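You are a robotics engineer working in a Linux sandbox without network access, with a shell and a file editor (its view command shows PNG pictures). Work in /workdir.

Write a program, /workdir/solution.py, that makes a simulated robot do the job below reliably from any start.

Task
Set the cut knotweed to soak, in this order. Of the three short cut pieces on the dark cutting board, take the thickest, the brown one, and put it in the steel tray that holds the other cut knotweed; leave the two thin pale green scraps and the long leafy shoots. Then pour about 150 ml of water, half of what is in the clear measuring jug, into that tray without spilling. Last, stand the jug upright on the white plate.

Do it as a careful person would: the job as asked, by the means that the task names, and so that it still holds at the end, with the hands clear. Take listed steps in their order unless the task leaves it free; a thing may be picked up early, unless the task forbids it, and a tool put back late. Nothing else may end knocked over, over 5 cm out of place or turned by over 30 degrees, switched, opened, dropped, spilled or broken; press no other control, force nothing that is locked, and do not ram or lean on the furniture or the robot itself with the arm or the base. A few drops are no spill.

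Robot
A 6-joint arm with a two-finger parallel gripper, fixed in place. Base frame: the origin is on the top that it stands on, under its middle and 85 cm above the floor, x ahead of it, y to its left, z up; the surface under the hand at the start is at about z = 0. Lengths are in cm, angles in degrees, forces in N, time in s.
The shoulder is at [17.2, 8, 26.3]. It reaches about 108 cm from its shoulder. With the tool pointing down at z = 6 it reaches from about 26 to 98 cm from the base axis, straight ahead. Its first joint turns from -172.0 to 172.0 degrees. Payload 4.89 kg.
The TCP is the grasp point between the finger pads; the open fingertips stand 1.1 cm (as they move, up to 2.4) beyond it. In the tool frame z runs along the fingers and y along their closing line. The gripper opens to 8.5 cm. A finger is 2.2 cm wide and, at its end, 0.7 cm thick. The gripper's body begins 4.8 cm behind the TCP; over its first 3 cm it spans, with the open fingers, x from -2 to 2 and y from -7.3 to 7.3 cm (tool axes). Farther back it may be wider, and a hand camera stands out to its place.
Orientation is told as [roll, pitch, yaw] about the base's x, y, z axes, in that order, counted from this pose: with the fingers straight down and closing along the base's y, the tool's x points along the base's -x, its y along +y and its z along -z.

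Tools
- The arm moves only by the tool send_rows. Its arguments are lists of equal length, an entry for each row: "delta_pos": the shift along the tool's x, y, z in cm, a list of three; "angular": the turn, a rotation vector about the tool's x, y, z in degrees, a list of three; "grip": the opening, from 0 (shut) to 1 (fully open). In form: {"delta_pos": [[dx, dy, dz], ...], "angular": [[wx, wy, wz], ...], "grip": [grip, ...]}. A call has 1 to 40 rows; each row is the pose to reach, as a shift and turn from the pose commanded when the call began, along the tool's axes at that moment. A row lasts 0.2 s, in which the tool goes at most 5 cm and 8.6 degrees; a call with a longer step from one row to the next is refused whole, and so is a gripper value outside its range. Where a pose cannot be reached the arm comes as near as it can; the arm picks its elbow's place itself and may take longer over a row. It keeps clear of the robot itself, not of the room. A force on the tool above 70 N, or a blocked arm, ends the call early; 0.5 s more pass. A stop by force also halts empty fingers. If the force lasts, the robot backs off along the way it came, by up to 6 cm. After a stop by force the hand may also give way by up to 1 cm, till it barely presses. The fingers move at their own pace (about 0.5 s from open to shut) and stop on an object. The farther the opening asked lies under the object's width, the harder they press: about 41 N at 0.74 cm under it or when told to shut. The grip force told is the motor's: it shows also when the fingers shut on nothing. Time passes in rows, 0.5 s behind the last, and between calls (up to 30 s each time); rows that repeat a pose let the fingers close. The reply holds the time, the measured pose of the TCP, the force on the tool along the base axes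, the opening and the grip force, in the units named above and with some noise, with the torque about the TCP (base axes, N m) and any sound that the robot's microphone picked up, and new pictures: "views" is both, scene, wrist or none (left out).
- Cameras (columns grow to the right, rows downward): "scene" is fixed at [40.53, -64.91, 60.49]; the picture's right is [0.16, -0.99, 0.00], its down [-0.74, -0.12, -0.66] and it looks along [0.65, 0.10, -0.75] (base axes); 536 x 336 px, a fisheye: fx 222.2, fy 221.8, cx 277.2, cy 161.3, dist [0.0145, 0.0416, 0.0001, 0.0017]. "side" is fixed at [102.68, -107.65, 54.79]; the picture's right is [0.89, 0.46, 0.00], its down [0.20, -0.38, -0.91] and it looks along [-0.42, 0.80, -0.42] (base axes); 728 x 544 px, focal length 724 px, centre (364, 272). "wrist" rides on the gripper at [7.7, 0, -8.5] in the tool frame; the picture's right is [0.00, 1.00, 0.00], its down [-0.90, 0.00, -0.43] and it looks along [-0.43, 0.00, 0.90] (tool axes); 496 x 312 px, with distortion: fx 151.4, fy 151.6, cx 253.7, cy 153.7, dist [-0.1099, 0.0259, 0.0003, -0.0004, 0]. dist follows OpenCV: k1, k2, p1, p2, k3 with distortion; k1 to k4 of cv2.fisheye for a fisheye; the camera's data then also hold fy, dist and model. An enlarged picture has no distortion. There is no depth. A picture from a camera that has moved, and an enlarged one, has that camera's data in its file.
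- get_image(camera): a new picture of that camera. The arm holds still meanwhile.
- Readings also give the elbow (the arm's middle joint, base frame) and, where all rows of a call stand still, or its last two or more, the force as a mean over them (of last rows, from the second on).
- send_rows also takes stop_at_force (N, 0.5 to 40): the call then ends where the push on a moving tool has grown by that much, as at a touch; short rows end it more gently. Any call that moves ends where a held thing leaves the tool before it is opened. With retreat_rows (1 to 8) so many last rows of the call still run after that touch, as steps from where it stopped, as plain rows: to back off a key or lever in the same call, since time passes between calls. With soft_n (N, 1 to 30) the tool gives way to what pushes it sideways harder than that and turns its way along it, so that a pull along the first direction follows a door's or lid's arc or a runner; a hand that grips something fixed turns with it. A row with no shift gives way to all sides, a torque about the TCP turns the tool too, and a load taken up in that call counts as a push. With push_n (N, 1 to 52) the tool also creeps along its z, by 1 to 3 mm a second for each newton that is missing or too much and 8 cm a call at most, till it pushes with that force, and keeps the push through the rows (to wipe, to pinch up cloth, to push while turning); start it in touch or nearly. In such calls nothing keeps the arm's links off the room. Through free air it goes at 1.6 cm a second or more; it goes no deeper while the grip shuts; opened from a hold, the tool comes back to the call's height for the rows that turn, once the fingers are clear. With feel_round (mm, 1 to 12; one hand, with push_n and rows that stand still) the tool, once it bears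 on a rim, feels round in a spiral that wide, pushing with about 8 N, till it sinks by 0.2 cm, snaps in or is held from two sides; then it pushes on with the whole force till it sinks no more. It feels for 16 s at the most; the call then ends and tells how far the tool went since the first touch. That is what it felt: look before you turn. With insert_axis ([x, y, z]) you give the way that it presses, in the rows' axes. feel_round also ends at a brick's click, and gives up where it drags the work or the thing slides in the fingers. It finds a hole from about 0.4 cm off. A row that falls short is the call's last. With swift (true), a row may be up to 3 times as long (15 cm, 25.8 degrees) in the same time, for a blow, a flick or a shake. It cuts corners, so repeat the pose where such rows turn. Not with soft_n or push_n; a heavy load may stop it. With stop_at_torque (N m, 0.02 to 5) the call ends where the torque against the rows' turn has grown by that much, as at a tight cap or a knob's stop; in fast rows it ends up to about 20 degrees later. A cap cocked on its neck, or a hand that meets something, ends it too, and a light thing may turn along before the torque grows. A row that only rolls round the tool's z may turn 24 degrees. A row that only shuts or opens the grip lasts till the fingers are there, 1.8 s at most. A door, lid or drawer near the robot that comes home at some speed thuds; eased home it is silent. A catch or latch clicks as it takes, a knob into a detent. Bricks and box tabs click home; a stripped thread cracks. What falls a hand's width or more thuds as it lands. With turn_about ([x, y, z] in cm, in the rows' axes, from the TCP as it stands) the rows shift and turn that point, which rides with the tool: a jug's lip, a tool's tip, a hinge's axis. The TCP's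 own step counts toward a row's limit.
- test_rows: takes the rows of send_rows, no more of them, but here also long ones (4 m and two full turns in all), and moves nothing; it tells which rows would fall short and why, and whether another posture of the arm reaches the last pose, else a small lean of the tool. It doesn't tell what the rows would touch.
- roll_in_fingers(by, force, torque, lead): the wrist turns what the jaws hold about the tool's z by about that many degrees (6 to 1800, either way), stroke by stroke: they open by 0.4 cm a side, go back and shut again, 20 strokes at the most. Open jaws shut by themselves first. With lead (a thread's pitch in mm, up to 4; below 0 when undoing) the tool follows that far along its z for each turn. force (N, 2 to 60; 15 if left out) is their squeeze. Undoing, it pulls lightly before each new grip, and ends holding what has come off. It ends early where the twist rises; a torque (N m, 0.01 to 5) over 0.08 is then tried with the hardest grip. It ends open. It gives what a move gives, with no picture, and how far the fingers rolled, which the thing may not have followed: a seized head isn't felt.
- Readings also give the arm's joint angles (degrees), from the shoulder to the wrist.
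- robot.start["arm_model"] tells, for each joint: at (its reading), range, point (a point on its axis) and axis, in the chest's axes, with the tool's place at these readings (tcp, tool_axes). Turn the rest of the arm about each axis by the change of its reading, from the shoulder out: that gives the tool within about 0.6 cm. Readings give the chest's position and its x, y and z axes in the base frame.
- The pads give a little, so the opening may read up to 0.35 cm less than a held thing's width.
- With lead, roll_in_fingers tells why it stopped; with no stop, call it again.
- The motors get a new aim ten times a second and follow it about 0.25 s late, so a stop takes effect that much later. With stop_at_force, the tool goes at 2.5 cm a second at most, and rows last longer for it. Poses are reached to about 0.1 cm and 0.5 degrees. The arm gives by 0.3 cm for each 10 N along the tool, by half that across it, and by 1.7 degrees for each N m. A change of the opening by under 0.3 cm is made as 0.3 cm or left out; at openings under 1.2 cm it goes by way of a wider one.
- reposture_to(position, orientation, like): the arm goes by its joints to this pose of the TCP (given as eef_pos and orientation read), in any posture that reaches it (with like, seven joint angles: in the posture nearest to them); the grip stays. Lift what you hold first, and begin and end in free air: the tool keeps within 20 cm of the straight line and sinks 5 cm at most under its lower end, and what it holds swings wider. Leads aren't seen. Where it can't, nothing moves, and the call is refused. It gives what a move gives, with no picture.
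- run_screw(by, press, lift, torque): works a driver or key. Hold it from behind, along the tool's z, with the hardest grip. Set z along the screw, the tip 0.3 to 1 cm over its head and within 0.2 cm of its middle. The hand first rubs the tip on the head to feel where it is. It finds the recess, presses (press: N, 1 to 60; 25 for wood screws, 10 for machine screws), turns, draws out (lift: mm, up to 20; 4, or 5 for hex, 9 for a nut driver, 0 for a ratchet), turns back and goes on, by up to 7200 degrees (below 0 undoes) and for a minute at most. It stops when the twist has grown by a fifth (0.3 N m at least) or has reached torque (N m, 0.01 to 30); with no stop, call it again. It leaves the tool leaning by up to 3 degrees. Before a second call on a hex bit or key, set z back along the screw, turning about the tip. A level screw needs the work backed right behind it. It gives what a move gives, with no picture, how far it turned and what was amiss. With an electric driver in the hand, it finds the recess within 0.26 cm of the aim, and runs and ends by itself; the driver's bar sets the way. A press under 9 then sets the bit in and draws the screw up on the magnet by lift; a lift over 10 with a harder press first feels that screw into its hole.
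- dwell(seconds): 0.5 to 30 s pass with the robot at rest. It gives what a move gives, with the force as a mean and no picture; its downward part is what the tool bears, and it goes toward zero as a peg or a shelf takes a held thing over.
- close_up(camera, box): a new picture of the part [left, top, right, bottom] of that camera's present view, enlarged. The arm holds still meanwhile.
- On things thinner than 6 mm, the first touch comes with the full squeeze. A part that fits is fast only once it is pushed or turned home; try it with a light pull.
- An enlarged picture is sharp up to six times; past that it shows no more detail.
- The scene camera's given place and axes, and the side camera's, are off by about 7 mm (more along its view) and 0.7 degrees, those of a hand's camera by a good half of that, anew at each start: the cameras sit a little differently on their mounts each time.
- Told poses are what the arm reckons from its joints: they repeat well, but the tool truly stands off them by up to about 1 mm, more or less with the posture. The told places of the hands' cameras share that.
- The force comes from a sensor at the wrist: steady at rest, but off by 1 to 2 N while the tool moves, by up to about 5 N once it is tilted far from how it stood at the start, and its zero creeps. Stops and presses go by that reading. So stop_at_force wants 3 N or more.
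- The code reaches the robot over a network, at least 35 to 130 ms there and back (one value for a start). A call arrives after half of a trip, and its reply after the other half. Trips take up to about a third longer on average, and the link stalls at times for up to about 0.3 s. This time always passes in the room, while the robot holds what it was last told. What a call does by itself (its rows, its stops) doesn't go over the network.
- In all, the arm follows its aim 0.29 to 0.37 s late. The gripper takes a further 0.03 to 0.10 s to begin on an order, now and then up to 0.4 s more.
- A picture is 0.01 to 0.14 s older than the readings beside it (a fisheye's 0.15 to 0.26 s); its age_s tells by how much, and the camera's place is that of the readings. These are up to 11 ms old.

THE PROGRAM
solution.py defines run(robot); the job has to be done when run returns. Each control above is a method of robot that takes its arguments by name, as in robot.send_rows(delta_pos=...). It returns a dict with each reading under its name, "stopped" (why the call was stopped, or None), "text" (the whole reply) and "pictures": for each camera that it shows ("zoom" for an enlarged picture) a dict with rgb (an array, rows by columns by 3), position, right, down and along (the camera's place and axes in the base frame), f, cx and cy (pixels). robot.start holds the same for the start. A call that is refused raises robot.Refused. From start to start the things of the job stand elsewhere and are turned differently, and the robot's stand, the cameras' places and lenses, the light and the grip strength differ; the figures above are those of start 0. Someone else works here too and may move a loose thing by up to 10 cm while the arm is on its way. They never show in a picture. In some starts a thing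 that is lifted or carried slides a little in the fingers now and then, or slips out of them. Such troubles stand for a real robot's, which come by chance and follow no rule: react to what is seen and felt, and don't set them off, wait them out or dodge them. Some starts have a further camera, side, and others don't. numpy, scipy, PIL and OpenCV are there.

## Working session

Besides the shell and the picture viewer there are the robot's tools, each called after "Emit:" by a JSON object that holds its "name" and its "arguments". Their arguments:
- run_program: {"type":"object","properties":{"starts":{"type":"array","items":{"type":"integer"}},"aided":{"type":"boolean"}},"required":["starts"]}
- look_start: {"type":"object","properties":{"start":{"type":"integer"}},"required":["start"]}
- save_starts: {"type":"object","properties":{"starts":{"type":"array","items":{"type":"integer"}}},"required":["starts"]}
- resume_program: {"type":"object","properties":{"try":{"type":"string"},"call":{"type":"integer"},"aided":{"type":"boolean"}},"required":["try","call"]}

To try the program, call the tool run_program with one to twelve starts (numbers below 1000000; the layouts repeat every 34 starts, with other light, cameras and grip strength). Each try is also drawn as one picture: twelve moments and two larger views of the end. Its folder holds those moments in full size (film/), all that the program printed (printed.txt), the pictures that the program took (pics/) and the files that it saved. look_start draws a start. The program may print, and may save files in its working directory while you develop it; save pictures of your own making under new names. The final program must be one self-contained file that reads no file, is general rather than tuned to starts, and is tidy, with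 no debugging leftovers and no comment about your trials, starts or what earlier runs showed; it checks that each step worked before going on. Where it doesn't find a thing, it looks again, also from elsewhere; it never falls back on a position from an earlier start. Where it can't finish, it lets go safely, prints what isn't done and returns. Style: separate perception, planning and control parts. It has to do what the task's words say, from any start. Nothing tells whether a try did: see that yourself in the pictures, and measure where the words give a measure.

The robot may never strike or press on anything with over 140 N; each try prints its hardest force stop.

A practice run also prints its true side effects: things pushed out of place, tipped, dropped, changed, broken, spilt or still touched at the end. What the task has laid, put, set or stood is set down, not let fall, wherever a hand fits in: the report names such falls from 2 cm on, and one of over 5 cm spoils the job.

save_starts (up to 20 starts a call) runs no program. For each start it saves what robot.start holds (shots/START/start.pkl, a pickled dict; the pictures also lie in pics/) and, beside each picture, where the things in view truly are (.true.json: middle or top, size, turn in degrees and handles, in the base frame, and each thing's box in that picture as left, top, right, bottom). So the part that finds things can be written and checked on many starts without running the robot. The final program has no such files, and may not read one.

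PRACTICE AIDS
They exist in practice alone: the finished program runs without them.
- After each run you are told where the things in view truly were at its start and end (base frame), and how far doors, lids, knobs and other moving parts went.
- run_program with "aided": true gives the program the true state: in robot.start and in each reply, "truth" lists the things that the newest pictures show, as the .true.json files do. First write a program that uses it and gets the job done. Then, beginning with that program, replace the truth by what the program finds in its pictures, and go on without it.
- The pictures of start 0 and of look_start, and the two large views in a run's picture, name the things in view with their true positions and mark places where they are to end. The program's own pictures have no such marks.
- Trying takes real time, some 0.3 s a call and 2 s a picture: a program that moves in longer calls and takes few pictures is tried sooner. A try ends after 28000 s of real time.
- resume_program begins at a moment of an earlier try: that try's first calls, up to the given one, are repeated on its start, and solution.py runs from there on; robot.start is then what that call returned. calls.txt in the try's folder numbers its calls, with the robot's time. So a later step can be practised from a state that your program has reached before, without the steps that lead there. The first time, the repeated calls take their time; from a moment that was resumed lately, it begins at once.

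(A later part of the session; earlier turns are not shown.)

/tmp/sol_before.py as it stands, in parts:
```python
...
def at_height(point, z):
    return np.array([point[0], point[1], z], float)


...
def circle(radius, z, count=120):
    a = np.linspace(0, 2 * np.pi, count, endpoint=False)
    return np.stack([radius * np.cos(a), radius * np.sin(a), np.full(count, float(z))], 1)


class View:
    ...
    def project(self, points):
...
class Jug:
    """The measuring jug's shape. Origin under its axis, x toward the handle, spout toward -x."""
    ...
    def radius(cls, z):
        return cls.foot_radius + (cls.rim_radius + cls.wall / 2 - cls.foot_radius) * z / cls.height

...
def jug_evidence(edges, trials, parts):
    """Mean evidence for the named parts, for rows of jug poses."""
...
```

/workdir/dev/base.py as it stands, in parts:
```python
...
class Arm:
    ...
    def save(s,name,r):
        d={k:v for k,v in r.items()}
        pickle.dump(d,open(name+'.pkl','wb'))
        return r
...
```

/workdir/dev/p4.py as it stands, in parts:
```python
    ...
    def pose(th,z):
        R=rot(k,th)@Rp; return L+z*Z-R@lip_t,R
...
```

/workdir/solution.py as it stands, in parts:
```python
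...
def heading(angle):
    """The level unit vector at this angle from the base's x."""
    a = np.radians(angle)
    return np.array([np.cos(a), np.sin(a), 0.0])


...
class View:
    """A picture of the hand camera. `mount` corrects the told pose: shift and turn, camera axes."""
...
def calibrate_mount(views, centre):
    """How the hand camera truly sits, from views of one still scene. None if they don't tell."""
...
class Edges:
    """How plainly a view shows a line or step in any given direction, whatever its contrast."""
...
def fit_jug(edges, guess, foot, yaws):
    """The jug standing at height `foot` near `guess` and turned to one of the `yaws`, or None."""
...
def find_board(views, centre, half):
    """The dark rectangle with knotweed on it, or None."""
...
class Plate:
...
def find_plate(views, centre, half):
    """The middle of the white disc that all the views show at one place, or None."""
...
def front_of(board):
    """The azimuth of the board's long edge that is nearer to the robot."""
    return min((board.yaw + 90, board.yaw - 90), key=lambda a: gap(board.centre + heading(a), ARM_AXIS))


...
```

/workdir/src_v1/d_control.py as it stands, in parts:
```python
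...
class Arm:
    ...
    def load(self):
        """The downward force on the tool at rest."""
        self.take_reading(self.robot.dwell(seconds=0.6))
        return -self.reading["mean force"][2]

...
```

View /workdir/runs/023_start108/film.png

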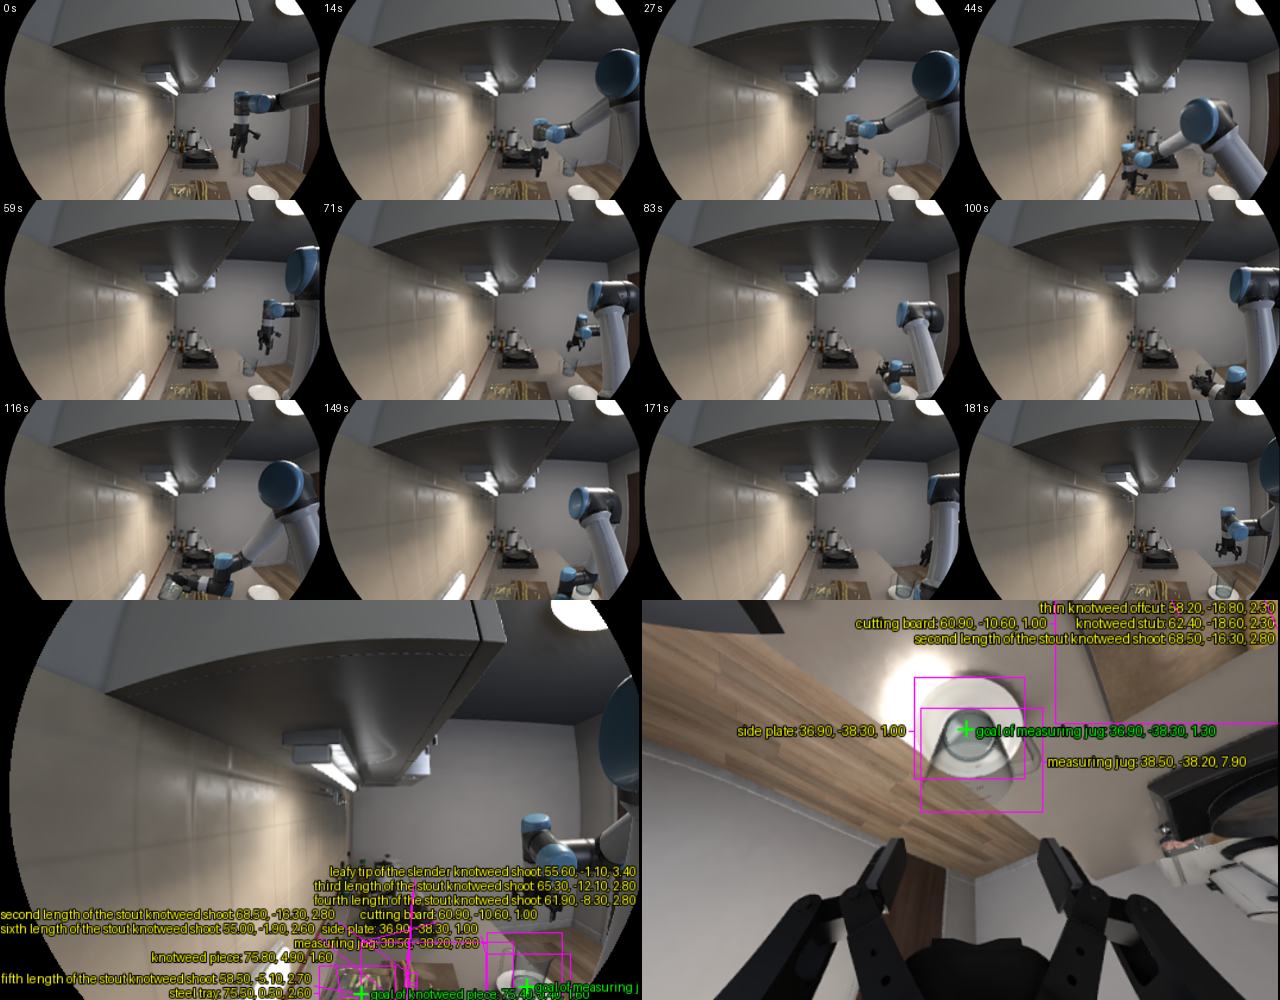

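View /workdir/runs/023_start110/film.png

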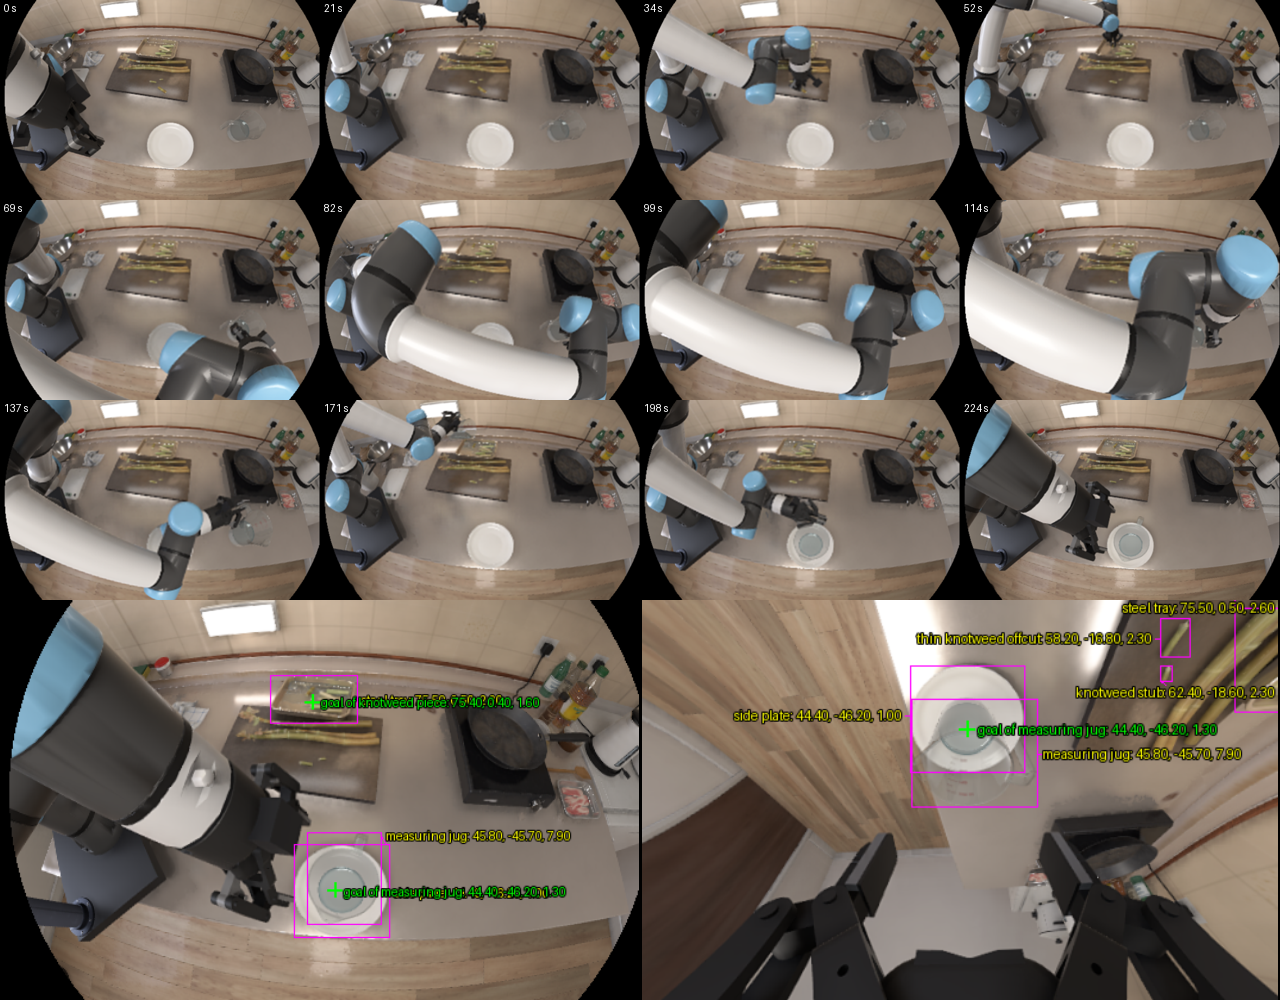

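```bash
cd /workdir && sed -n 1,20p solution.py; sed -n 350,505p solution.py; ls; cat mk.sh; ls runs/023_start108/pics runs/023_start75/pics | grep png | tr '\n' ' '
```

```text
"""Set cut knotweed to soak: piece into the tray, half the water after it, jug onto the plate.

Parts: geometry, perception (hand camera only), planning, control, and the job itself.
Lengths are in cm, angles in degrees, volumes in ml.
"""
import cv2
import numpy as np
from scipy import ndimage
from scipy.optimize import least_squares
from scipy.spatial import cKDTree
from scipy.spatial.transform import Rotation

# ======================================================================================
# Geometry
# ======================================================================================

UP = np.array([0.0, 0.0, 1.0])
TOOL_DOWN = np.diag([-1.0, 1.0, -1.0])
CAMERA_IN_TOOL = np.array([7.7, 0.0, -8.5])

    order = np.argsort(-best[rows, cols])[:count]
    return [np.r_[plane.points[rows[k], cols[k], :2], best_yaw[rows[k], cols[k]]] for k in order]


class Jug:
    """The measuring jug's shape. Origin under its axis, x toward the handle, spout toward -x."""

    height, rim_radius, foot_radius = 14.54, 5.85, 4.92
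    floor, wall = 0.4, 0.14
    spout_reach, spout_width, spout_dip = 1.25, 14.0, 0.03
    handle_reach, handle_top, handle_bend, handle_end, handle_draw = 9.63, 13.4, 2.0, 3.3, 0.21
    handle_half_width, handle_half_thickness = 1.12, 0.58

    @classmethod
    def radius(cls, z):
        return cls.foot_radius + (cls.rim_radius + cls.wall / 2 - cls.foot_radius) * z / cls.height

    @classmethod
    def rim(cls):
        a = np.r_[np.arange(-180, -130, 2.5), np.arange(-130, 130, 5), np.arange(130, 180, 2.5)]
        spout = np.exp(-0.5 * ((180 - np.abs(a)) / cls.spout_width) ** 2)
        radius = cls.rim_radius + cls.spout_reach * spout
        return np.stack([radius * np.cos(np.radians(a)), radius * np.sin(np.radians(a)),
                         cls.height - cls.spout_dip * spout], 1)

    @classmethod
    def handle_line(cls):
        reach, top, bend = cls.handle_reach, cls.handle_top, cls.handle_bend
        a = np.radians(np.arange(10, 90, 12))
        x = np.r_[np.linspace(6.2, reach - bend, 4), reach - bend + bend * np.sin(a),
                  np.linspace(reach, reach - cls.handle_draw, 16)]
        z = np.r_[np.full(4, top), top - bend + bend * np.cos(a),
                  np.linspace(top - bend, cls.handle_end, 16)]
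        return np.stack([x, 0 * x, z], 1)

    @classmethod
    def handle_outline(cls, eyes):
        """The handle's two edges as seen from each of these points: points and tangents."""
        line = cls.handle_line()
        tangent = tangents_of(line, closed=False)
        thin = np.stack([-tangent[:, 2], 0 * line[:, 0], tangent[:, 0]], 1) * cls.handle_half_thickness
        wide = np.array([0.0, cls.handle_half_width, 0.0])
        sight = line - eyes[:, None]
        a = (sight * thin).sum(-1) / cls.handle_half_thickness ** 2
        b = sight @ wide / cls.handle_half_width ** 2
        offset = (b[..., None] * thin - a[..., None] * wide) / np.hypot(a, b)[..., None]
        return np.concatenate([line + offset, line - offset], 1), np.vstack([tangent, tangent])

    @classmethod
    def side_outline(cls, eyes):
        """The body's two edges as seen from each of these points: points and tangents."""
        z = np.linspace(0.8, 10.5, 14)
        flare = (cls.radius(1.0) - cls.radius(0.0))
        facing = np.arctan2(eyes[:, 1], eyes[:, 0])[:, None]
        spread = np.arccos(np.clip(cls.radius(eyes[:, 2]) / np.hypot(eyes[:, 0], eyes[:, 1]), -1, 1))
        a = facing + spread[:, None] * np.repeat([1, -1], len(z))
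        z = np.tile(z, 2)
        radius = cls.radius(z) - 0.05
        return (np.stack([radius * np.cos(a), radius * np.sin(a), z + 0 * a], -1),
                np.stack([flare * np.cos(a), flare * np.sin(a), 1 + 0 * a], -1))

    @classmethod
    def near_foot(cls, eyes):
        a = np.arctan2(eyes[:, 1], eyes[:, 0])[:, None] + np.radians(np.linspace(-70, 70, 24))
        return (np.stack([cls.foot_radius * np.cos(a), cls.foot_radius * np.sin(a), 0.2 + 0 * a], -1),
                np.stack([-np.sin(a), np.cos(a), 0 * a], -1))

    @classmethod
    def water_line(cls, eyes, levels, spread):
        """The water's edge, `spread` to either side of its farthest point from each eye."""
        a = np.arctan2(-eyes[:, 1], -eyes[:, 0])[:, None] + np.radians(np.linspace(-spread, spread, 40))
        radius = (cls.radius(levels) - cls.wall)[:, None]
        return (np.stack([radius * np.cos(a), radius * np.sin(a), levels[:, None] + 0 * a], -1),
                np.stack([-np.sin(a), np.cos(a), 0 * a], -1))

    @classmethod
    def volume(cls, level):
        low, high = cls.radius(cls.floor) - cls.wall, cls.radius(level) - cls.wall
        return float(np.pi * (level - cls.floor) * (low * low + low * high + high * high) / 3)

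    def __init__(self, pose):
        """`pose`: x, y, yaw, water level, the foot's height, and the leans about x and y."""
        self.pose = np.asarray(pose, float)
        self.foot, self.yaw = at_height(pose, pose[4]), float(pose[2])
        self.axes = self.rotations(self.pose[None])[0]
        self.water = self.volume(pose[3])

    def stands_like(self, other):
        return gap(self.foot, other.foot) < 0.4 and abs(wrap(self.yaw - other.yaw)) < 3

    def stood_at(self, foot, yaw):
        return Jug([foot[0], foot[1], yaw, self.pose[3], foot[2], 0.0, 0.0])

    @staticmethod
    def rotations(poses):
        return Rotation.from_euler("xyz", poses[:, [5, 6, 2]], degrees=True).as_matrix()


def jug_evidence(edges, trials, parts):
    """Mean evidence for the named parts, for rows of jug poses."""
    feet, axes = trials[:, None, [0, 1, 4]], Jug.rotations(trials)
    to_base = axes.transpose(0, 2, 1)
    total = {part: 0.0 for part in parts}
    for edge in edges:
        offsets = edge.view.position - feet
        eyes = (offsets @ axes)[:, 0]
        for part in parts:
            if part in ("water", "far_water"):
                spread = 176 if part == "water" else 85
                points, tangents = Jug.water_line(offsets[:, 0], trials[:, 3], spread)
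            else:
                if part == "rim":
                    points, tangents = Jug.rim(), tangents_of(Jug.rim())
                else:
                    points, tangents = {"handle": Jug.handle_outline, "sides": Jug.side_outline,
                                        "foot": Jug.near_foot}[part](eyes)
                points, tangents = points @ to_base, tangents @ to_base
            total[part] = total[part] + edge.along(points + feet, tangents).mean(1) / len(edges)
    return total


def jug_score(edges, **weights):
    def score(trials):
        evidence = jug_evidence(edges, trials, weights)
        return sum(weights[part] * evidence[part] for part in weights) / sum(weights.values())
    return score


def whole_jug_score(edges):
    return jug_score(edges, far_water=0.4, sides=0.5, foot=0.3, rim=1.0, handle=1.0)


def fit_jug(edges, guess, foot, yaws):
    """The jug standing at height `foot` near `guess` and turned to one of the `yaws`, or None."""
    trials = grid(around(guess[0], 3.0, 0.3), around(guess[1], 3.0, 0.3), [0.0],
                  np.arange(1.0, 6.6, 0.5), [foot], [0.0], [0.0])
    values = scores_of(jug_score(edges, water=1.0), trials)
    round_parts = jug_score(edges, water=1.0, sides=0.5, rim=0.5)
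    tops = [climb(round_parts, trials[k], [0.2, 0.2, 0, 0.2, 0, 0, 0], 2) for k in np.argsort(-values)[:6]]
    x, y, _, level = max(tops, key=lambda top: top[1])[0][:4]
    trials = grid([x], [y], yaws, [level], [foot], [0.0], [0.0])
    values = jug_score(edges, rim=1.5, handle=1.0)(trials)
    peaks = np.flatnonzero(values == ndimage.maximum_filter1d(values, 9, mode="wrap"))
    tops = [climb(whole_jug_score(edges), trials[k], [0.12, 0.12, 1.5, 0.12, 0, 0, 0], 3)
            for k in peaks[np.argsort(-values[peaks])][:3]]
    pose, value = max(tops, key=lambda top: top[1])
    rival = max((other for place, other in tops if abs(wrap(place[2] - pose[2])) > 8), default=0.0)
    return Jug(pose) if value > 0.3 and value > rival + 0.025 else None


def jug_stayed(view, jug):
    """Whether the view shows the jug where it was."""
    pose, value = climb(whole_jug_score([Edges(view)]), jug.pose, [0.1, 0.1, 0, 0, 0, 0, 0], 2)
    return value > 0.15 and gap(pose, jug.pose) < 0.5


dev
mk.sh
mkfake.py
mkfinal.py
mont.py
pics
runs
shots
solution.py
src
src_v1
start0
tools_list.py
v
cd /workdir; cat src/*.py dev/hook.py > solution.py; python3 -c "import ast;ast.parse(open(\"solution.py\").read())"
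000_scene.png 000_side.png 000_wrist.png 002_wrist.png 004_zoom.png 007_zoom.png 009_zoom.png 012_zoom.png 016_zoom.png 019_zoom.png 022_zoom.png 032_wrist.png 040_zoom.png 043_wrist.png 045_wrist.png 048_zoom.png 050_zoom.png 053_zoom.png 059_wrist.png 068_wrist.png 079_wrist.png 093_zoom.png 095_zoom.png 097_zoom.png 000_scene.png 000_side.png 000_wrist.png 002_wrist.png 004_zoom.png 007_zoom.png 009_zoom.png 012_zoom.png 016_zoom.png 019_zoom.png 022_zoom.png 032_wrist.png 040_zoom.png 043_wrist.png 045_wrist.png 048_zoom.png 050_zoom.png 053_zoom.png 055_wrist.png 072_zoom.png 074_zoom.png 077_zoom.png 083_wrist.png 091_wrist.png 102_wrist.png 115_zoom.png 119_zoom.png 121_zoom.png 
```

```bash
cd /workdir && ls dev; cat dev/hook.py; cat mkfinal.py; sed -n 66,134p solution.py; sed -n 243,268p solution.py; cat runs/023_start108/pics/093_zoom.json
```

```text
base.py
collect1.py
collect2.py
dv.py
exp_b.py
exp_c.py
fake.py
fitjug0.py
hook.py
layouts.pkl
mc.py
mounts10.pkl
movers.py
movers2.py
p1.py
p2.py
p3.py
p4.py
plan_all.py
q1.py
q2.py
q3.py
q4.py
q5.py
q6.py
room.py
sl.py
t0.py
t_cal.py
t_cal2.py
t_find.py
t_jug.py
turnover.py


import pickle,traceback
np.set_printoptions(precision=2,suppress=True,linewidth=200)
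LOG=[]; NOTES=[]; STATE={'t':0,'n':0}
def _f(x):
    if isinstance(x,(float,np.floating)): return '%.2f'%x
    return "("+" ".join(_f(y) for y in x)+")" if isinstance(x,(list,tuple)) else str(x)
def note(*a): NOTES.append('[%d %.0f] '%(STATE['n'],STATE['t'])+' '.join(_f(x) for x in a))
def _truth(r,name):
    T=r.get('truth') or []; T=T['things'] if isinstance(T,dict) else T
    return next((t for t in T if t['name']==name),None)
def probe(job,name,held=None):
    arm=job.arm
    if 'truth' not in arm.robot.start: return
    t=_truth(arm.robot.get_image(camera='wrist'),'measuring jug') if name!='check' else _truth(LOG[-1],'measuring jug')
    LOG[-1]['hold']=(job.hold.jug_at(arm.pose).pose,name,arm.pose)
    if not t: return
    for j,n in((job.hold.jug_at(arm.pose),'exp'),(held,'fit')):
        if j: note('  ',name,j.axes.T@(np.array(t['centre'])-j.foot-j.axes@[1.35,0,7.27]),'tilt',t['tilt'],'vs',np.degrees(np.arccos(min(1,j.axes[2,2]))),'yaw',wrap(t['yaw']-j.yaw),'open',arm.opening)
CHUNK=[40]; JOB=[]; FINE=False
def after_rows(arm):
    job=JOB[0] if JOB else None
    held=job is not None and job.hold is not None
    CHUNK[0]=10 if held and FINE else 40
    if held and FINE: probe(job,'f z%.0f'%job.hold.jug_at(arm.pose).foot[2]); LOG[-1]['pic']=LOG[-1]['pic'] if STATE['n']%3==0 else None
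_init=Job.__init__
def _i(s,a): _init(s,a); JOB.append(s)
Job.__init__=_i
class Proxy:
    def __init__(s,r): s.r=r; s.start=r.start; s.Refused=r.Refused; s.last=r.start
    def __getattr__(s,n):
        def f(**k):
            r=getattr(s.r,n)(**k); STATE['n']+=1
            if 'time_s' in r: STATE['t']=r['time_s']; s.last=r
            if r.get('stopped') and 'as much as was asked' not in r['stopped']: note('STOP',r['stopped'][:110])
            if n in('get_image','close_up'):
                LOG.append(dict(name=str(STATE['n']),pic=list(r['pictures'].values())[0],truth=r.get('truth'),last={q:s.last[q] for q in('eef_pos','orientation','opening','time_s')}))
            return r
        return f
_run=run
def run(robot):
    try: _run(Proxy(robot))
    except Exception: note(traceback.format_exc()); print('CRASH',traceback.format_exc()[-300:])
    open('notes.txt','w').write('\n'.join(NOTES)+'\n')
    pickle.dump(LOG,open('log.pkl','wb'))
import glob,re,ast
s=''.join(open(f).read().strip('\n')+'\n\n\n' for f in sorted(glob.glob('/workdir/src/*.py'))).rstrip()+'\n'
s=s.replace("        touched = arm.feel_to(","        arm.feel_to(")
s=''.join(l for l in s.splitlines(True) if not re.match(r'\s*(note|probe|after_rows)\(',l)).replace('CHUNK[0]','MOST_ROWS')
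ast.parse(s); assert 'note(' not in s and 'touched =' not in s
open('/workdir/solution.py','w').write(s); print(len(s.splitlines()),'lines; longest',max(map(len,s.splitlines())))


class View:
    """A picture of the hand camera. `mount` corrects the told pose: shift and turn, camera axes."""

    def __init__(self, picture, mount=None, opening=8.5):
        # The upper edge of the gripper in the picture: |x| / depth against y / depth.
        finger, tips = 0.045 * opening, 0.007 * opening + 0.035
        self.gripper_outline = (finger + np.array([-0.1, -0.09, 0.16, 0.25, 0.52, 1.0, 1.7]),
                                [0.58, tips, tips, 0.27, 0.32, 0.70, 1.2])
        self.rgb = np.asarray(picture["rgb"], np.float32)
        self.height, self.width = self.rgb.shape[:2]
        self.focal = np.array([picture["f"], picture.get("fy", picture["f"])], float)
        self.centre = np.array([picture["cx"], picture["cy"]], float) - 0.5
        self.dist = np.asarray(picture.get("dist", np.zeros(5)), float)
        told = np.array([picture["right"], picture["down"], picture["along"]], float).T
        self.told_axes = Rotation.from_matrix(told).as_matrix()
        self.told_position = np.asarray(picture["position"], float)
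        self.set_mount(np.zeros(6) if mount is None else mount)

    def set_mount(self, mount):
        self.position = self.told_position + self.told_axes @ mount[:3]
        self.axes = self.told_axes @ from_rotvec(mount[3:6])

    def in_frame(self, pose):
        """Makes the view take points in the frame of this pose, and returns it."""
        self.position, self.axes = (self.position - pose[0]) @ pose[1], pose[1].T @ self.axes
        return self

    def project(self, points):
        local = (np.asarray(points, float) - self.position) @ self.axes
        depth = np.maximum(local[..., 2], 1e-3)
        x, y = local[..., 0] / depth, local[..., 1] / depth
        k1, k2, p1, p2 = self.dist[:4]
        r2 = x * x + y * y
        gain = 1 + k1 * r2 + k2 * r2 * r2
        bent = np.stack([x * gain + 2 * p1 * x * y + p2 * (r2 + 2 * x * x),
                         y * gain + p1 * (r2 + 2 * y * y) + 2 * p2 * x * y], -1)
        return np.clip(bent * self.focal + self.centre, -1e4, 1e4)

    def rays(self, pixels):
        bent = (np.asarray(pixels, float).reshape(-1, 2) - self.centre) / self.focal
        x, y = bent.T.copy()
        k1, k2, p1, p2 = self.dist[:4]
        for _ in range(25 if self.dist.any() else 0):
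            r2 = x * x + y * y
            gain = 1 + k1 * r2 + k2 * r2 * r2
            x, y = ((bent[:, 0] - 2 * p1 * x * y - p2 * (r2 + 2 * x * x)) / gain,
                    (bent[:, 1] - p1 * (r2 + 2 * y * y) - 2 * p2 * x * y) / gain)
        rays = np.stack([x, y, np.ones_like(x)], 1) @ self.axes.T
        return rays / np.linalg.norm(rays, axis=1, keepdims=True)

    def clear(self, points):
        """Whether these points lie in the picture and aren't behind the gripper."""
        local = (np.asarray(points, float) - self.position) @ self.axes
        depth = np.maximum(local[..., 2], 1e-3)
        x, y = np.abs(local[..., 0] / depth), local[..., 1] / depth
        pixels = self.project(points)
        inside = ((pixels[..., 0] > 1) & (pixels[..., 0] < self.width - 2)
                  & (pixels[..., 1] > 1) & (pixels[..., 1] < self.height - 2))
        return inside & (local[..., 2] > 0) & (y < np.interp(x, *self.gripper_outline))

    def sample(self, image, points):
        """Values of an image of this view at these points; `points` has two leading axes."""
        pixels = self.project(points).astype(np.float32)
        return cv2.remap(image, pixels[..., 0], pixels[..., 1], cv2.INTER_LINEAR,
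                         borderMode=cv2.BORDER_REPLICATE)


class Edges:
    """How plainly a view shows a line or step in any given direction, whatever its contrast."""

    def __init__(self, view, fine=0.8, spread=1.3):
        self.view = view
        image = blur(np.sqrt(view.rgb + 8.0), fine)
        light = grey(image)[..., None]
        image = np.concatenate([light, 0.7 * blur(image - light, 1.0)], -1)
        gx = cv2.Sobel(image, cv2.CV_32F, 1, 0)
        gy = cv2.Sobel(image, cv2.CV_32F, 0, 1)
        xx, yy, xy = (blur(p.sum(-1), spread) for p in (gx * gx, gy * gy, gx * gy))
        energy = xx + yy
        size = 2 * int(round(2 * spread)) + 1
        scale = cv2.dilate(energy, np.ones((size, size))) + 2.5 * np.percentile(energy, 30) + 1e-4
        self.field = np.stack([(xx - yy) / scale, 2 * xy / scale], -1).astype(np.float32)

    def along(self, points, tangents):
        """The evidence, -1 to 1, at points of 3-D curves (two leading axes); 0 where unseen."""
        pixels = self.view.project(points)
        step = self.view.project(points + 0.05 * tangents) - pixels
        dx, dy = step[..., 0], step[..., 1]
        pixels = pixels.astype(np.float32)
        field = cv2.remap(self.field, pixels[..., 0], pixels[..., 1], cv2.INTER_LINEAR)
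        evidence = (field[..., 0] * (dy * dy - dx * dx) - field[..., 1] * 2 * dx * dy)
        return evidence / (dx * dx + dy * dy + 1e-12) * self.view.clear(points)

{"position": [21.66, -55.98, 24.28], "right": [-0.7501, 0.6614, -0.0041], "down": [0.3242, 0.373, 0.8693], "along": [0.5765, 0.6507, -0.4942], "f": 345.4, "cx": 246.8, "cy": 263.8, "age_s": 0.03}
```

```bash
cd /workdir && python3 -c "
from PIL import Image
names=[('108',n) for n in ('048','050','053','093','095','097')]+[('75',n) for n in ('072','074','077','115','119','121')]
im=Image.new('RGB',(6*300,2*300))
for k,(s,n) in enumerate(names):
    i=Image.open(f'runs/023_start{s}/pics/{n}_zoom.png').convert('RGB'); print(i.size); i.thumbnail((300,300)); im.paste(i,((k%6)*300,(k//6)*300))
im.save('/tmp/w.png')"
```

```text
(496, 312)
(496, 312)
(496, 312)
(496, 312)
(496, 312)
(496, 312)
(496, 312)
(496, 312)
(496, 312)
(496, 312)
(496, 312)
(496, 312)
```

View /tmp/w.png

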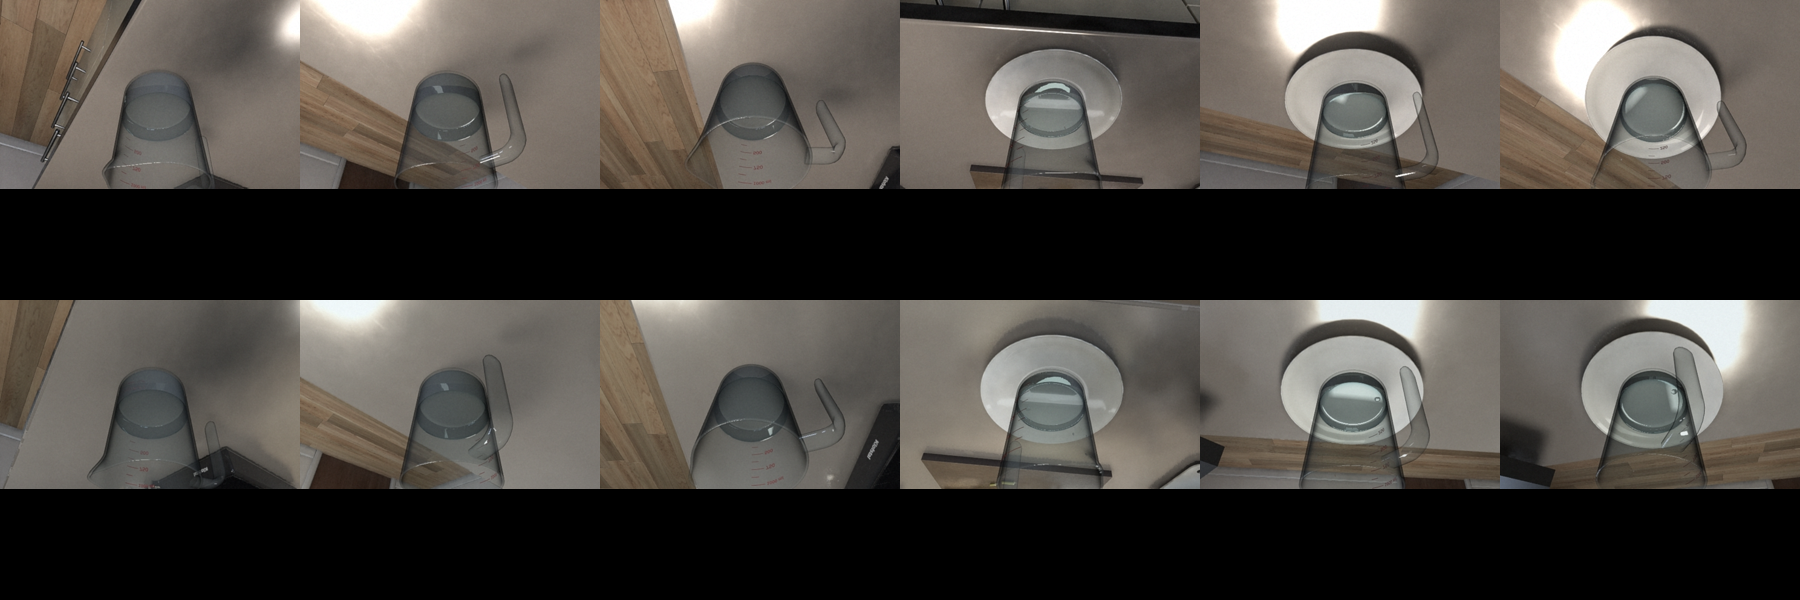

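```bash
cd /workdir && sed -n 1196,1322p solution.py; sed -n 200,241p solution.py; sed -n 1015,1047p solution.py; sed -n 872,898p solution.py
```

```text
        self.follow([self.pose] * len(grips), grips)

    def rest(self, seconds):
        self.take_reading(self.robot.dwell(seconds=seconds))

    def look(self):
        picture = self.robot.get_image(camera="wrist")["pictures"]["wrist"]
        return View(picture, self.mount, self.opening)

    def look_closely(self, target, radius):
        """An enlarged picture that shows at least `radius` around the target."""
        view, target = self.camera, self.pose[1].T @ (target - self.pose[0])
        size = np.array([view.width, view.height])
        share = np.clip(2 * view.focal[1] * radius / np.linalg.norm(target - view.position) / view.height,
                        0.17, 0.99)
        half = share * size / 2
        middle = np.clip(view.project(target), half, size - half)
        box = [int(edge) for edge in (*(middle - half), *(middle + half))]
        picture = self.robot.close_up(camera="wrist", box=box)["pictures"]["zoom"]
        return View(picture, self.mount, self.opening)

    def look_from(self, target, azimuth, slant, distance, radius=None):
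        """Goes to a viewpoint and takes a picture, enlarged if a radius is given."""
        pose = view_pose(target, azimuth, slant, distance)
        if pose is None:
            return None
        try:
            self.travel(pose)
        except OutOfReach:
            pass    # the camera's pose is known wherever it came to rest
        return self.look() if radius is None else self.look_closely(target, radius)


# ======================================================================================
# The job
# ======================================================================================

ASKED_VOLUME = 150.0
VOLUME_TOLERANCE = 30.0
PIECE_CARRY_HEIGHT = 9.0    # of the TCP: the piece just clears the shoots and the tray's rim


def in_reach(points):
    distance = np.linalg.norm((points - ARM_AXIS)[..., :2], axis=-1)
    return (distance > 32) & (distance < 120)


class Job:
    def __init__(self, arm):
        self.arm = arm
        self.board = self.tray = self.contents = self.plate = None
        self.piece_home = None  # the pose in which the piece was taken, while it is held
        self.jug = None         # the jug as it last stood
        self.hold = None        # how the jug sits in the hand, while it is held
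        self.to_keep = None     # the water that is to stay in the jug
        self.undone = ["put the thick piece in the tray", "pour half of the water into the tray",
                       "stand the jug on the plate"]

    # ---- looking -----------------------------------------------------------------------

    def survey(self):
        """Finds the board and the tray, and from these views how the hand camera truly sits."""
        for direction in (-15, -40, 0, -65, -15):
            aim = 62 * heading(direction)
            overview = self.arm.look_from(aim, 225, 15, 42)
            board = overview and find_board([overview], aim, 50)
            if not board:
                continue
            front = front_of(board)
            behind = board.centre - 18 * heading(front)
            views = [self.arm.look_from(board.centre, front, 10, 32, 19),
                     self.arm.look_from(board.centre, front - 90, 35, 32, 17),
                     self.arm.look_from(behind, front - 90, 15, 27, 15),
                     self.arm.look_from(board.centre, front - 180, 10, 30, 17),
                     self.arm.look_from(behind, front, 15, 27, 15)]
            of_tray = [view for view in (views[4], views[2]) if view]
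            views = [view for view in views if view] + [overview]
            mount = calibrate_mount(views, board.centre - 5 * heading(front))
            if mount is None:
                continue
            self.arm.mount = mount
            for view in views:
                view.set_mount(mount)
            self.board = find_board([views[0], overview], board.centre, 32)
            if self.board:
                if not self.take_tray_from(of_tray, behind):
                    self.locate_tray(behind)
                return
        raise Trouble("the cutting board was not found")

    def take_tray_from(self, views, aim):
        """Notes the tray and what lies in it. Returns whether these views show it."""
        if len(views) < 2:
            return False
        guesses = find_outline(views[0], Tray.rim + 4 * UP, aim, 28, np.arange(-90, 90, 3.0), 3)
        tray = fit_tray([Edges(view) for view in views], guesses)
        contents = tray_contents(views[0], tray) if tray else []
        if len(contents) < 50:
            return False
        self.tray, self.contents = tray, contents
        return True

    def locate_tray(self, aim):
        front = front_of(self.board)
        for shift in (0, 12, -12):
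            target = at_height(aim, 3.0) + shift * heading(front + 90)
            views = [self.arm.look_from(target, front + swing, 15, 32, 22) for swing in (0, -90)]
            if self.take_tray_from([view for view in views if view], target):
                return
        raise Trouble("the steel tray was not found")

    def relocate_tray(self):
        """Looks for the tray anew. Returns whether it is still in its old place."""
        before = self.tray.centre
        self.locate_tray(before)
        return gap(before, self.tray.centre) < 0.8

    def piece_in(self, view, centre, half):
        """The thick piece outside the tray, on the board or on the counter beside it."""
        def allowed(points):
            return (self.board.outside(points) < 12) & ~self.tray.covers(points, 0.3)

        piece = find_piece(view, centre, half, Board.top + Piece.thickness / 2, allowed)
        if piece and self.board.outside(piece.centre) > 0.3:
            piece = find_piece(view, piece.centre, 6, Piece.thickness / 2, allowed)
        return piece



def ray_misses(views, pixels, used):
    """For each track, the point nearest to its rays and each ray's miss, scaled to 30 cm."""
    rays = np.stack([view.rays(pixels[:, k]) for k, view in enumerate(views)], 1)
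    origins = np.array([view.position for view in views])
    across = (np.eye(3) - rays[..., :, None] * rays[..., None, :]) * used[..., None, None]
    points = np.linalg.solve(across.sum(1) + 1e-9 * np.eye(3),
                             np.einsum("tkij,kj->ti", across, origins)[..., None])[..., 0]
    offsets = points[:, None] - origins
    offsets *= 30.0 / np.linalg.norm(offsets, axis=-1, keepdims=True)
    return points, np.einsum("tkij,tkj->tki", across, offsets)


def calibrate_mount(views, centre):
    """How the hand camera truly sits, from views of one still scene. None if they don't tell."""
    mount = np.zeros(6)
    for _ in range(2):
        for view in views:
            view.set_mount(mount)
        tracks = match_patches(views, centre, 3.0)
        if len(tracks) < 20:
            return None
        used = np.array([[k in track for k in range(len(views))] for track in tracks])
        pixels = np.array([[track.get(k, track[0]) for k in range(len(views))] for track in tracks])

        def misses(trial):
            for view in views:
                view.set_mount(trial)
            return ray_misses(views, pixels, used)[1]

        def cost(trial):
            return np.r_[misses(trial).ravel(), 0.03 * trial]

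        for limit in (0.8, 0.3, 0.14):
            mount = least_squares(cost, mount, loss="soft_l1", f_scale=limit / 5, bounds=(-2.5, 2.5)).x
            good = np.linalg.norm(misses(mount), axis=-1).max(1) < limit
            if good.sum() < 15:
                return None
            pixels, used = pixels[good], used[good]
    return mount


LIP = np.array([-Jug.rim_radius - Jug.spout_reach, 0.0, Jug.height])
WEIR = np.array([-6.40, 0.0, Jug.height])    # the flow dies when the water has sunk to this point


def tilt_to_keep(volume):
    """The tilt at which the jug holds just this much."""
    cells = grid(around(0, 6, 0.2), around(0, 6, 0.2), np.arange(Jug.floor + 0.05, Jug.height, 0.1))
    cells = cells[np.hypot(cells[:, 0], cells[:, 1]) < Jug.radius(cells[:, 2]) - Jug.wall]
    tilts = np.arange(85.0, 20.0, -1.0)
    kept = [0.004 * np.sum((cells - WEIR) @ [np.sin(a), 0, np.cos(a)] < 0) for a in np.radians(tilts)]
    return float(np.interp(volume, kept, tilts))


def pour_pose(hold, tray, yaw, tilt):
    """The tool pose with the lip over the tray's middle and the foot just clear of the tray."""
    a = np.radians(tilt)
    foot_below_lip = Jug.height * np.cos(a) + (LIP[0] + Jug.foot_radius) * np.sin(a)
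    height = max(np.interp(tilt, [0, 45], [CARRY_HEIGHT, 6.5]) + foot_below_lip, 8.5)
    return hold.tool_pose(at_height(tray.centre + heading(yaw), height),
                          turn(UP, yaw) @ turn([0, 1, 0], -tilt), LIP)


def pour_yaw(hold, tray, board):
    """The handle's direction for pouring, as nearly along the tray as the wrist easily allows."""
    for swing in range(0, 90, 5):
        yaw = front_of(board) - 90 - swing
        poses = [pour_pose(hold, tray, yaw, tilt) for tilt in (0, 40, 80)]
        if all(reachable(*pose) and abs(solve_arm(*pose)[0][4]) > 40 for pose in poses):
            return yaw
    return None


PIECE_GRIP = 0.5     # the piece's middle is held so far behind the fingertips


def piece_grasp(piece, near_yaw):
    """Fingers down across the piece, the hand turned as little as can be."""
    position = piece.centre + (FINGERTIP - PIECE_GRIP) * UP
    yaws = sorted((piece.yaw, piece.yaw + 180), key=lambda yaw: abs(wrap(yaw - near_yaw)))
    return next(((position, tool_down(yaw)) for yaw in yaws if reachable(position, tool_down(yaw))), None)


def piece_place(tray, contents, near_yaw):
    """The tool pose that lays the piece on a free, low part of the tray's floor, along its slope."""
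    spots = grid(around(0, 5.0, 0.5), around(0, 3.5, 0.5))
    beyond = np.abs(spots[:, None] - contents[None, :, :2]) - [2.4, Piece.length / 2]
    room = np.linalg.norm(np.maximum(beyond, 0), axis=-1).min(1, initial=2.0)
    x, y = spots[np.argmax(room - spots @ tray.axes[2, :2] - 0.02 * np.abs(spots[:, 0]))]
    position = tray.floor_point(x, y) + tray.axes[:, 2] * (Piece.thickness / 2 + FINGERTIP - PIECE_GRIP)
    quarter = min((90, -90), key=lambda q: abs(wrap(tray.pose[2] + q - near_yaw)))
    return position, tray.axes @ tool_down(quarter)


CARRY_HEIGHT = 8.0   # of the jug's foot, over the shoots and the tray
STANDOFF = 6.0       # a hand this far back from its grasp is clear of the jug
JUG_OPENING = 2.6    # lets one finger pass between the handle and the wall
HANDLE_WIDTHS, WALL_WIDTHS = (0.75, 1.3), (0.15, 0.95)   # openings that tell of a good grip
```

```bash
cd /workdir && cat > dev/w1.py <<'EOF'
import sys,json,glob,pickle,os,numpy as np,importlib.util
from PIL import Image
from multiprocessing import Pool
sp=importlib.util.spec_from_file_location('S',os.environ.get('SOL','/workdir/solution.py')); S=importlib.util.module_from_spec(sp); sp.loader.exec_module(S)
np.set_printoptions(precision=2,suppress=True,linewidth=200)
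def pic(f):
    d=json.load(open(f[:-4]+'.json')); d['rgb']=np.array(Image.open(f).convert('RGB')); return d
def pics(run): return [f for f in sorted(glob.glob(run+'/pics/*.png')) if not os.path.basename(f).startswith('000')]
def mount_of(run):
    c=run+'/mount.npy'
    if os.path.exists(c): return np.load(c)
    P=pics(run); ov=S.View(pic(P[0])); b=S.find_board([ov],62*S.heading(-15),50)
    vs=[S.View(pic(f)) for f in P[1:6]]+[ov]
    m=S.calibrate_mount(vs,b.centre-5*S.heading(S.front_of(b))); np.save(c,m); return m
def aim(vs):
    A=sum(np.eye(3)-np.outer(v.axes[:,2],v.axes[:,2]) for v in vs)
    rays=[v.rays([[v.width/2,v.height/2]])[0] for v in vs]
    A=sum(np.eye(3)-np.outer(r,r) for r in rays); b=sum((np.eye(3)-np.outer(r,r))@v.position for r,v in zip(rays,vs))
    return np.linalg.solve(A,b)
def triples(run):
    P=pics(run); out=[]; k=8
    while k+2<len(P):
        if all('zoom' in f for f in P[k:k+3]) and (k+3>=len(P) or 'zoom' not in P[k+3]): out.append(P[k:k+3]); k+=3
        else: k+=1
    return out
def one(run):
    m=mount_of(run); T=triples(run); res=[]
    for i,t in enumerate(T):
        vs=[S.View(pic(f),m) for f in t]; last=i==len(T)-1
        g=aim(vs)
        if last:
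            pl=S.find_plate(vs,g,22)
        j=S.fit_jug([S.Edges(v) for v in vs],g,S.Plate.floor if last else 0.0,np.arange(-180,180,2.0))
        res.append((t,g,None if j is None else j.pose,None if j is None else j.water))
    return run,res
if __name__=='__main__':
    runs=sorted(glob.glob('/workdir/runs/02[2-9]_start*')) if len(sys.argv)<2 else sys.argv[1:]
    with Pool(os.cpu_count()) as p: R=p.map(one,runs)
    pickle.dump(R,open('/tmp/w1.pkl','wb'))
    for run,res in R: print(run[-12:],[None if r[3] is None else round(r[3]) for r in res],res[-1][2])
EOF
nproc; time OMP_NUM_THREADS=1 python3 dev/w1.py
```

```text
2
/022_start57 [305, 150] [ 53.47 -54.76  34.     2.41   0.65   0.     0.  ]
/022_start58 [299, 298, 142] [ 34.26 -33.84   9.25   2.3    0.65   0.     0.  ]
/022_start59 [299, 302, 149] [ 42.98 -46.64  27.12   2.4    0.65   0.     0.  ]
/022_start60 [307, 304, 150] [ 50.63 -44.57  39.12   2.41   0.65   0.     0.  ]
/022_start61 [305, 304, 154] [ 35.45 -35.26  13.62   2.46   0.65   0.     0.  ]
/022_start62 [310, 309, 159] [ 37.95 -35.73  14.75   2.53   0.65   0.     0.  ]
/022_start63 [303, 302, 147] [ 48.78 -41.8   39.12   2.37   0.65   0.     0.  ]
/022_start64 [305, 307, 145] [ 42.04 -36.97  20.75   2.34   0.65   0.     0.  ]
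/022_start65 [304, 305, 157] [ 36.8  -33.76  10.75   2.5    0.65   0.     0.  ]
/022_start66 [304, 149] [ 46.95 -46.49  29.62   2.4    0.65   0.     0.  ]
/022_start67 [302, 303, 303, 154] [ 40.07 -43.85  23.62   2.46   0.65   0.     0.  ]
/022_start68 [304, 307, 149] [ 41.88 -40.91  18.75   2.4    0.65   0.     0.  ]
023_start105 [305, 305, 148] [ 31.49 -31.75   8.38   2.38   0.65   0.     0.  ]
023_start107 [294, 294, 145] [ 45.05 -41.54  30.75   2.34   0.65   0.     0.  ]
023_start108 [316, 57] [ 37.05 -38.57  11.88   1.17   0.65   0.     0.  ]
023_start110 [315, 313, 158] [ 44.36 -46.52  26.     2.51   0.65   0.     0.  ]
/023_start69 [311, 312, 152] [ 38.48 -37.39  15.62   2.44   0.65   0.     0.  ]
/023_start70 [307, 307, 152] [ 61.09 -59.98  39.5    2.44   0.65   0.     0.  ]
/023_start72 [297, 301, 149] [ 46.43 -48.63  30.     2.4    0.65   0.     0.  ]
/023_start75 [303, 313, 50] [ 32.43 -30.76  10.     1.08   0.65   0.     0.  ]
/023_start77 [297, 304, 150] [ 45.73 -44.68  31.12   2.41   0.65   0.     0.  ]
/023_start78 [304, 305, 147] [ 46.19 -42.72  30.75   2.37   0.65   0.     0.  ]
/023_start79 [303, 307, 305, 150] [ 42.23 -46.23  26.     2.41   0.65   0.     0.  ]
real	0m51.953s
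user	1m37.984s
sys	0m1.273s
```

```bash
cd /workdir && cat > dev/w2.py <<'EOF'
import sys; sys.path.insert(0,'/workdir/dev')
from w1 import *
import cv2
R=dict(pickle.load(open('/tmp/w1.pkl','rb')))
rows=[]
for s in ('023_start108','023_start75','023_start69'):
    run='/workdir/runs/'+s; t,g,pose,w=R[run][-1]; m=mount_of(run)
    vs=[S.View(pic(f),m) for f in t]; E=[S.Edges(v) for v in vs]; row=[]
    L=np.arange(0.6,5,0.2); tr=np.tile(pose,(len(L),1)); tr[:,3]=L
    ev=S.jug_evidence(E,tr,['water','far_water']); print(s,L); print(ev['water']);print(ev['far_water'])
    for v in vs:
        k=4; c=v.project(S.at_height(pose,2.5)); x0,y0=int(c[0]-75),int(c[1]-60)
        im=cv2.resize(v.rgb.astype(np.uint8)[y0:y0+120,x0:x0+150],None,fx=k,fy=k,interpolation=cv2.INTER_CUBIC)
        for lv,col in((1.12,(255,0,0)),(2.41,(0,255,0))):
            p=S.circle(S.Jug.radius(lv)-S.Jug.wall,lv,30)+S.at_height(pose,pose[4])
            for q in (v.project(p)-[x0,y0]+0.5)*k: cv2.circle(im,(int(q[0]),int(q[1])),2,col,-1)
        row.append(im)
    rows.append(np.hstack(row))
Image.fromarray(np.vstack(rows)).save('/tmp/w.png')
EOF
python3 dev/w2.py
```

```text
023_start108 [0.6 0.8 1.  1.2 1.4 1.6 1.8 2.  2.2 2.4 2.6 2.8 3.  3.2 3.4 3.6 3.8 4.  4.2 4.4 4.6 4.8]
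[0.43 0.44 0.49 0.49 0.36 0.25 0.21 0.21 0.32 0.48 0.5  0.36 0.23 0.17 0.15 0.18 0.2  0.16 0.14 0.16 0.21 0.21]
[0.23 0.37 0.58 0.66 0.42 0.17 0.08 0.1  0.3  0.58 0.56 0.3  0.12 0.06 0.05 0.1  0.13 0.09 0.08 0.15 0.25 0.26]
023_start75 [0.6 0.8 1.  1.2 1.4 1.6 1.8 2.  2.2 2.4 2.6 2.8 3.  3.2 3.4 3.6 3.8 4.  4.2 4.4 4.6 4.8]
[0.42 0.4  0.46 0.43 0.3  0.2  0.18 0.22 0.39 0.55 0.46 0.27 0.18 0.17 0.17 0.15 0.15 0.16 0.15 0.16 0.2  0.23]
[0.33 0.48 0.67 0.61 0.31 0.13 0.09 0.15 0.36 0.59 0.47 0.19 0.1  0.13 0.14 0.12 0.13 0.14 0.13 0.14 0.2  0.29]
023_start69 [0.6 0.8 1.  1.2 1.4 1.6 1.8 2.  2.2 2.4 2.6 2.8 3.  3.2 3.4 3.6 3.8 4.  4.2 4.4 4.6 4.8]
[0.35 0.37 0.42 0.39 0.29 0.23 0.24 0.31 0.48 0.64 0.56 0.36 0.23 0.17 0.15 0.15 0.14 0.13 0.14 0.17 0.18 0.19]
[0.25 0.38 0.52 0.5  0.27 0.11 0.09 0.18 0.44 0.73 0.6  0.26 0.08 0.03 0.05 0.08 0.08 0.07 0.09 0.15 0.17 0.2 ]
```

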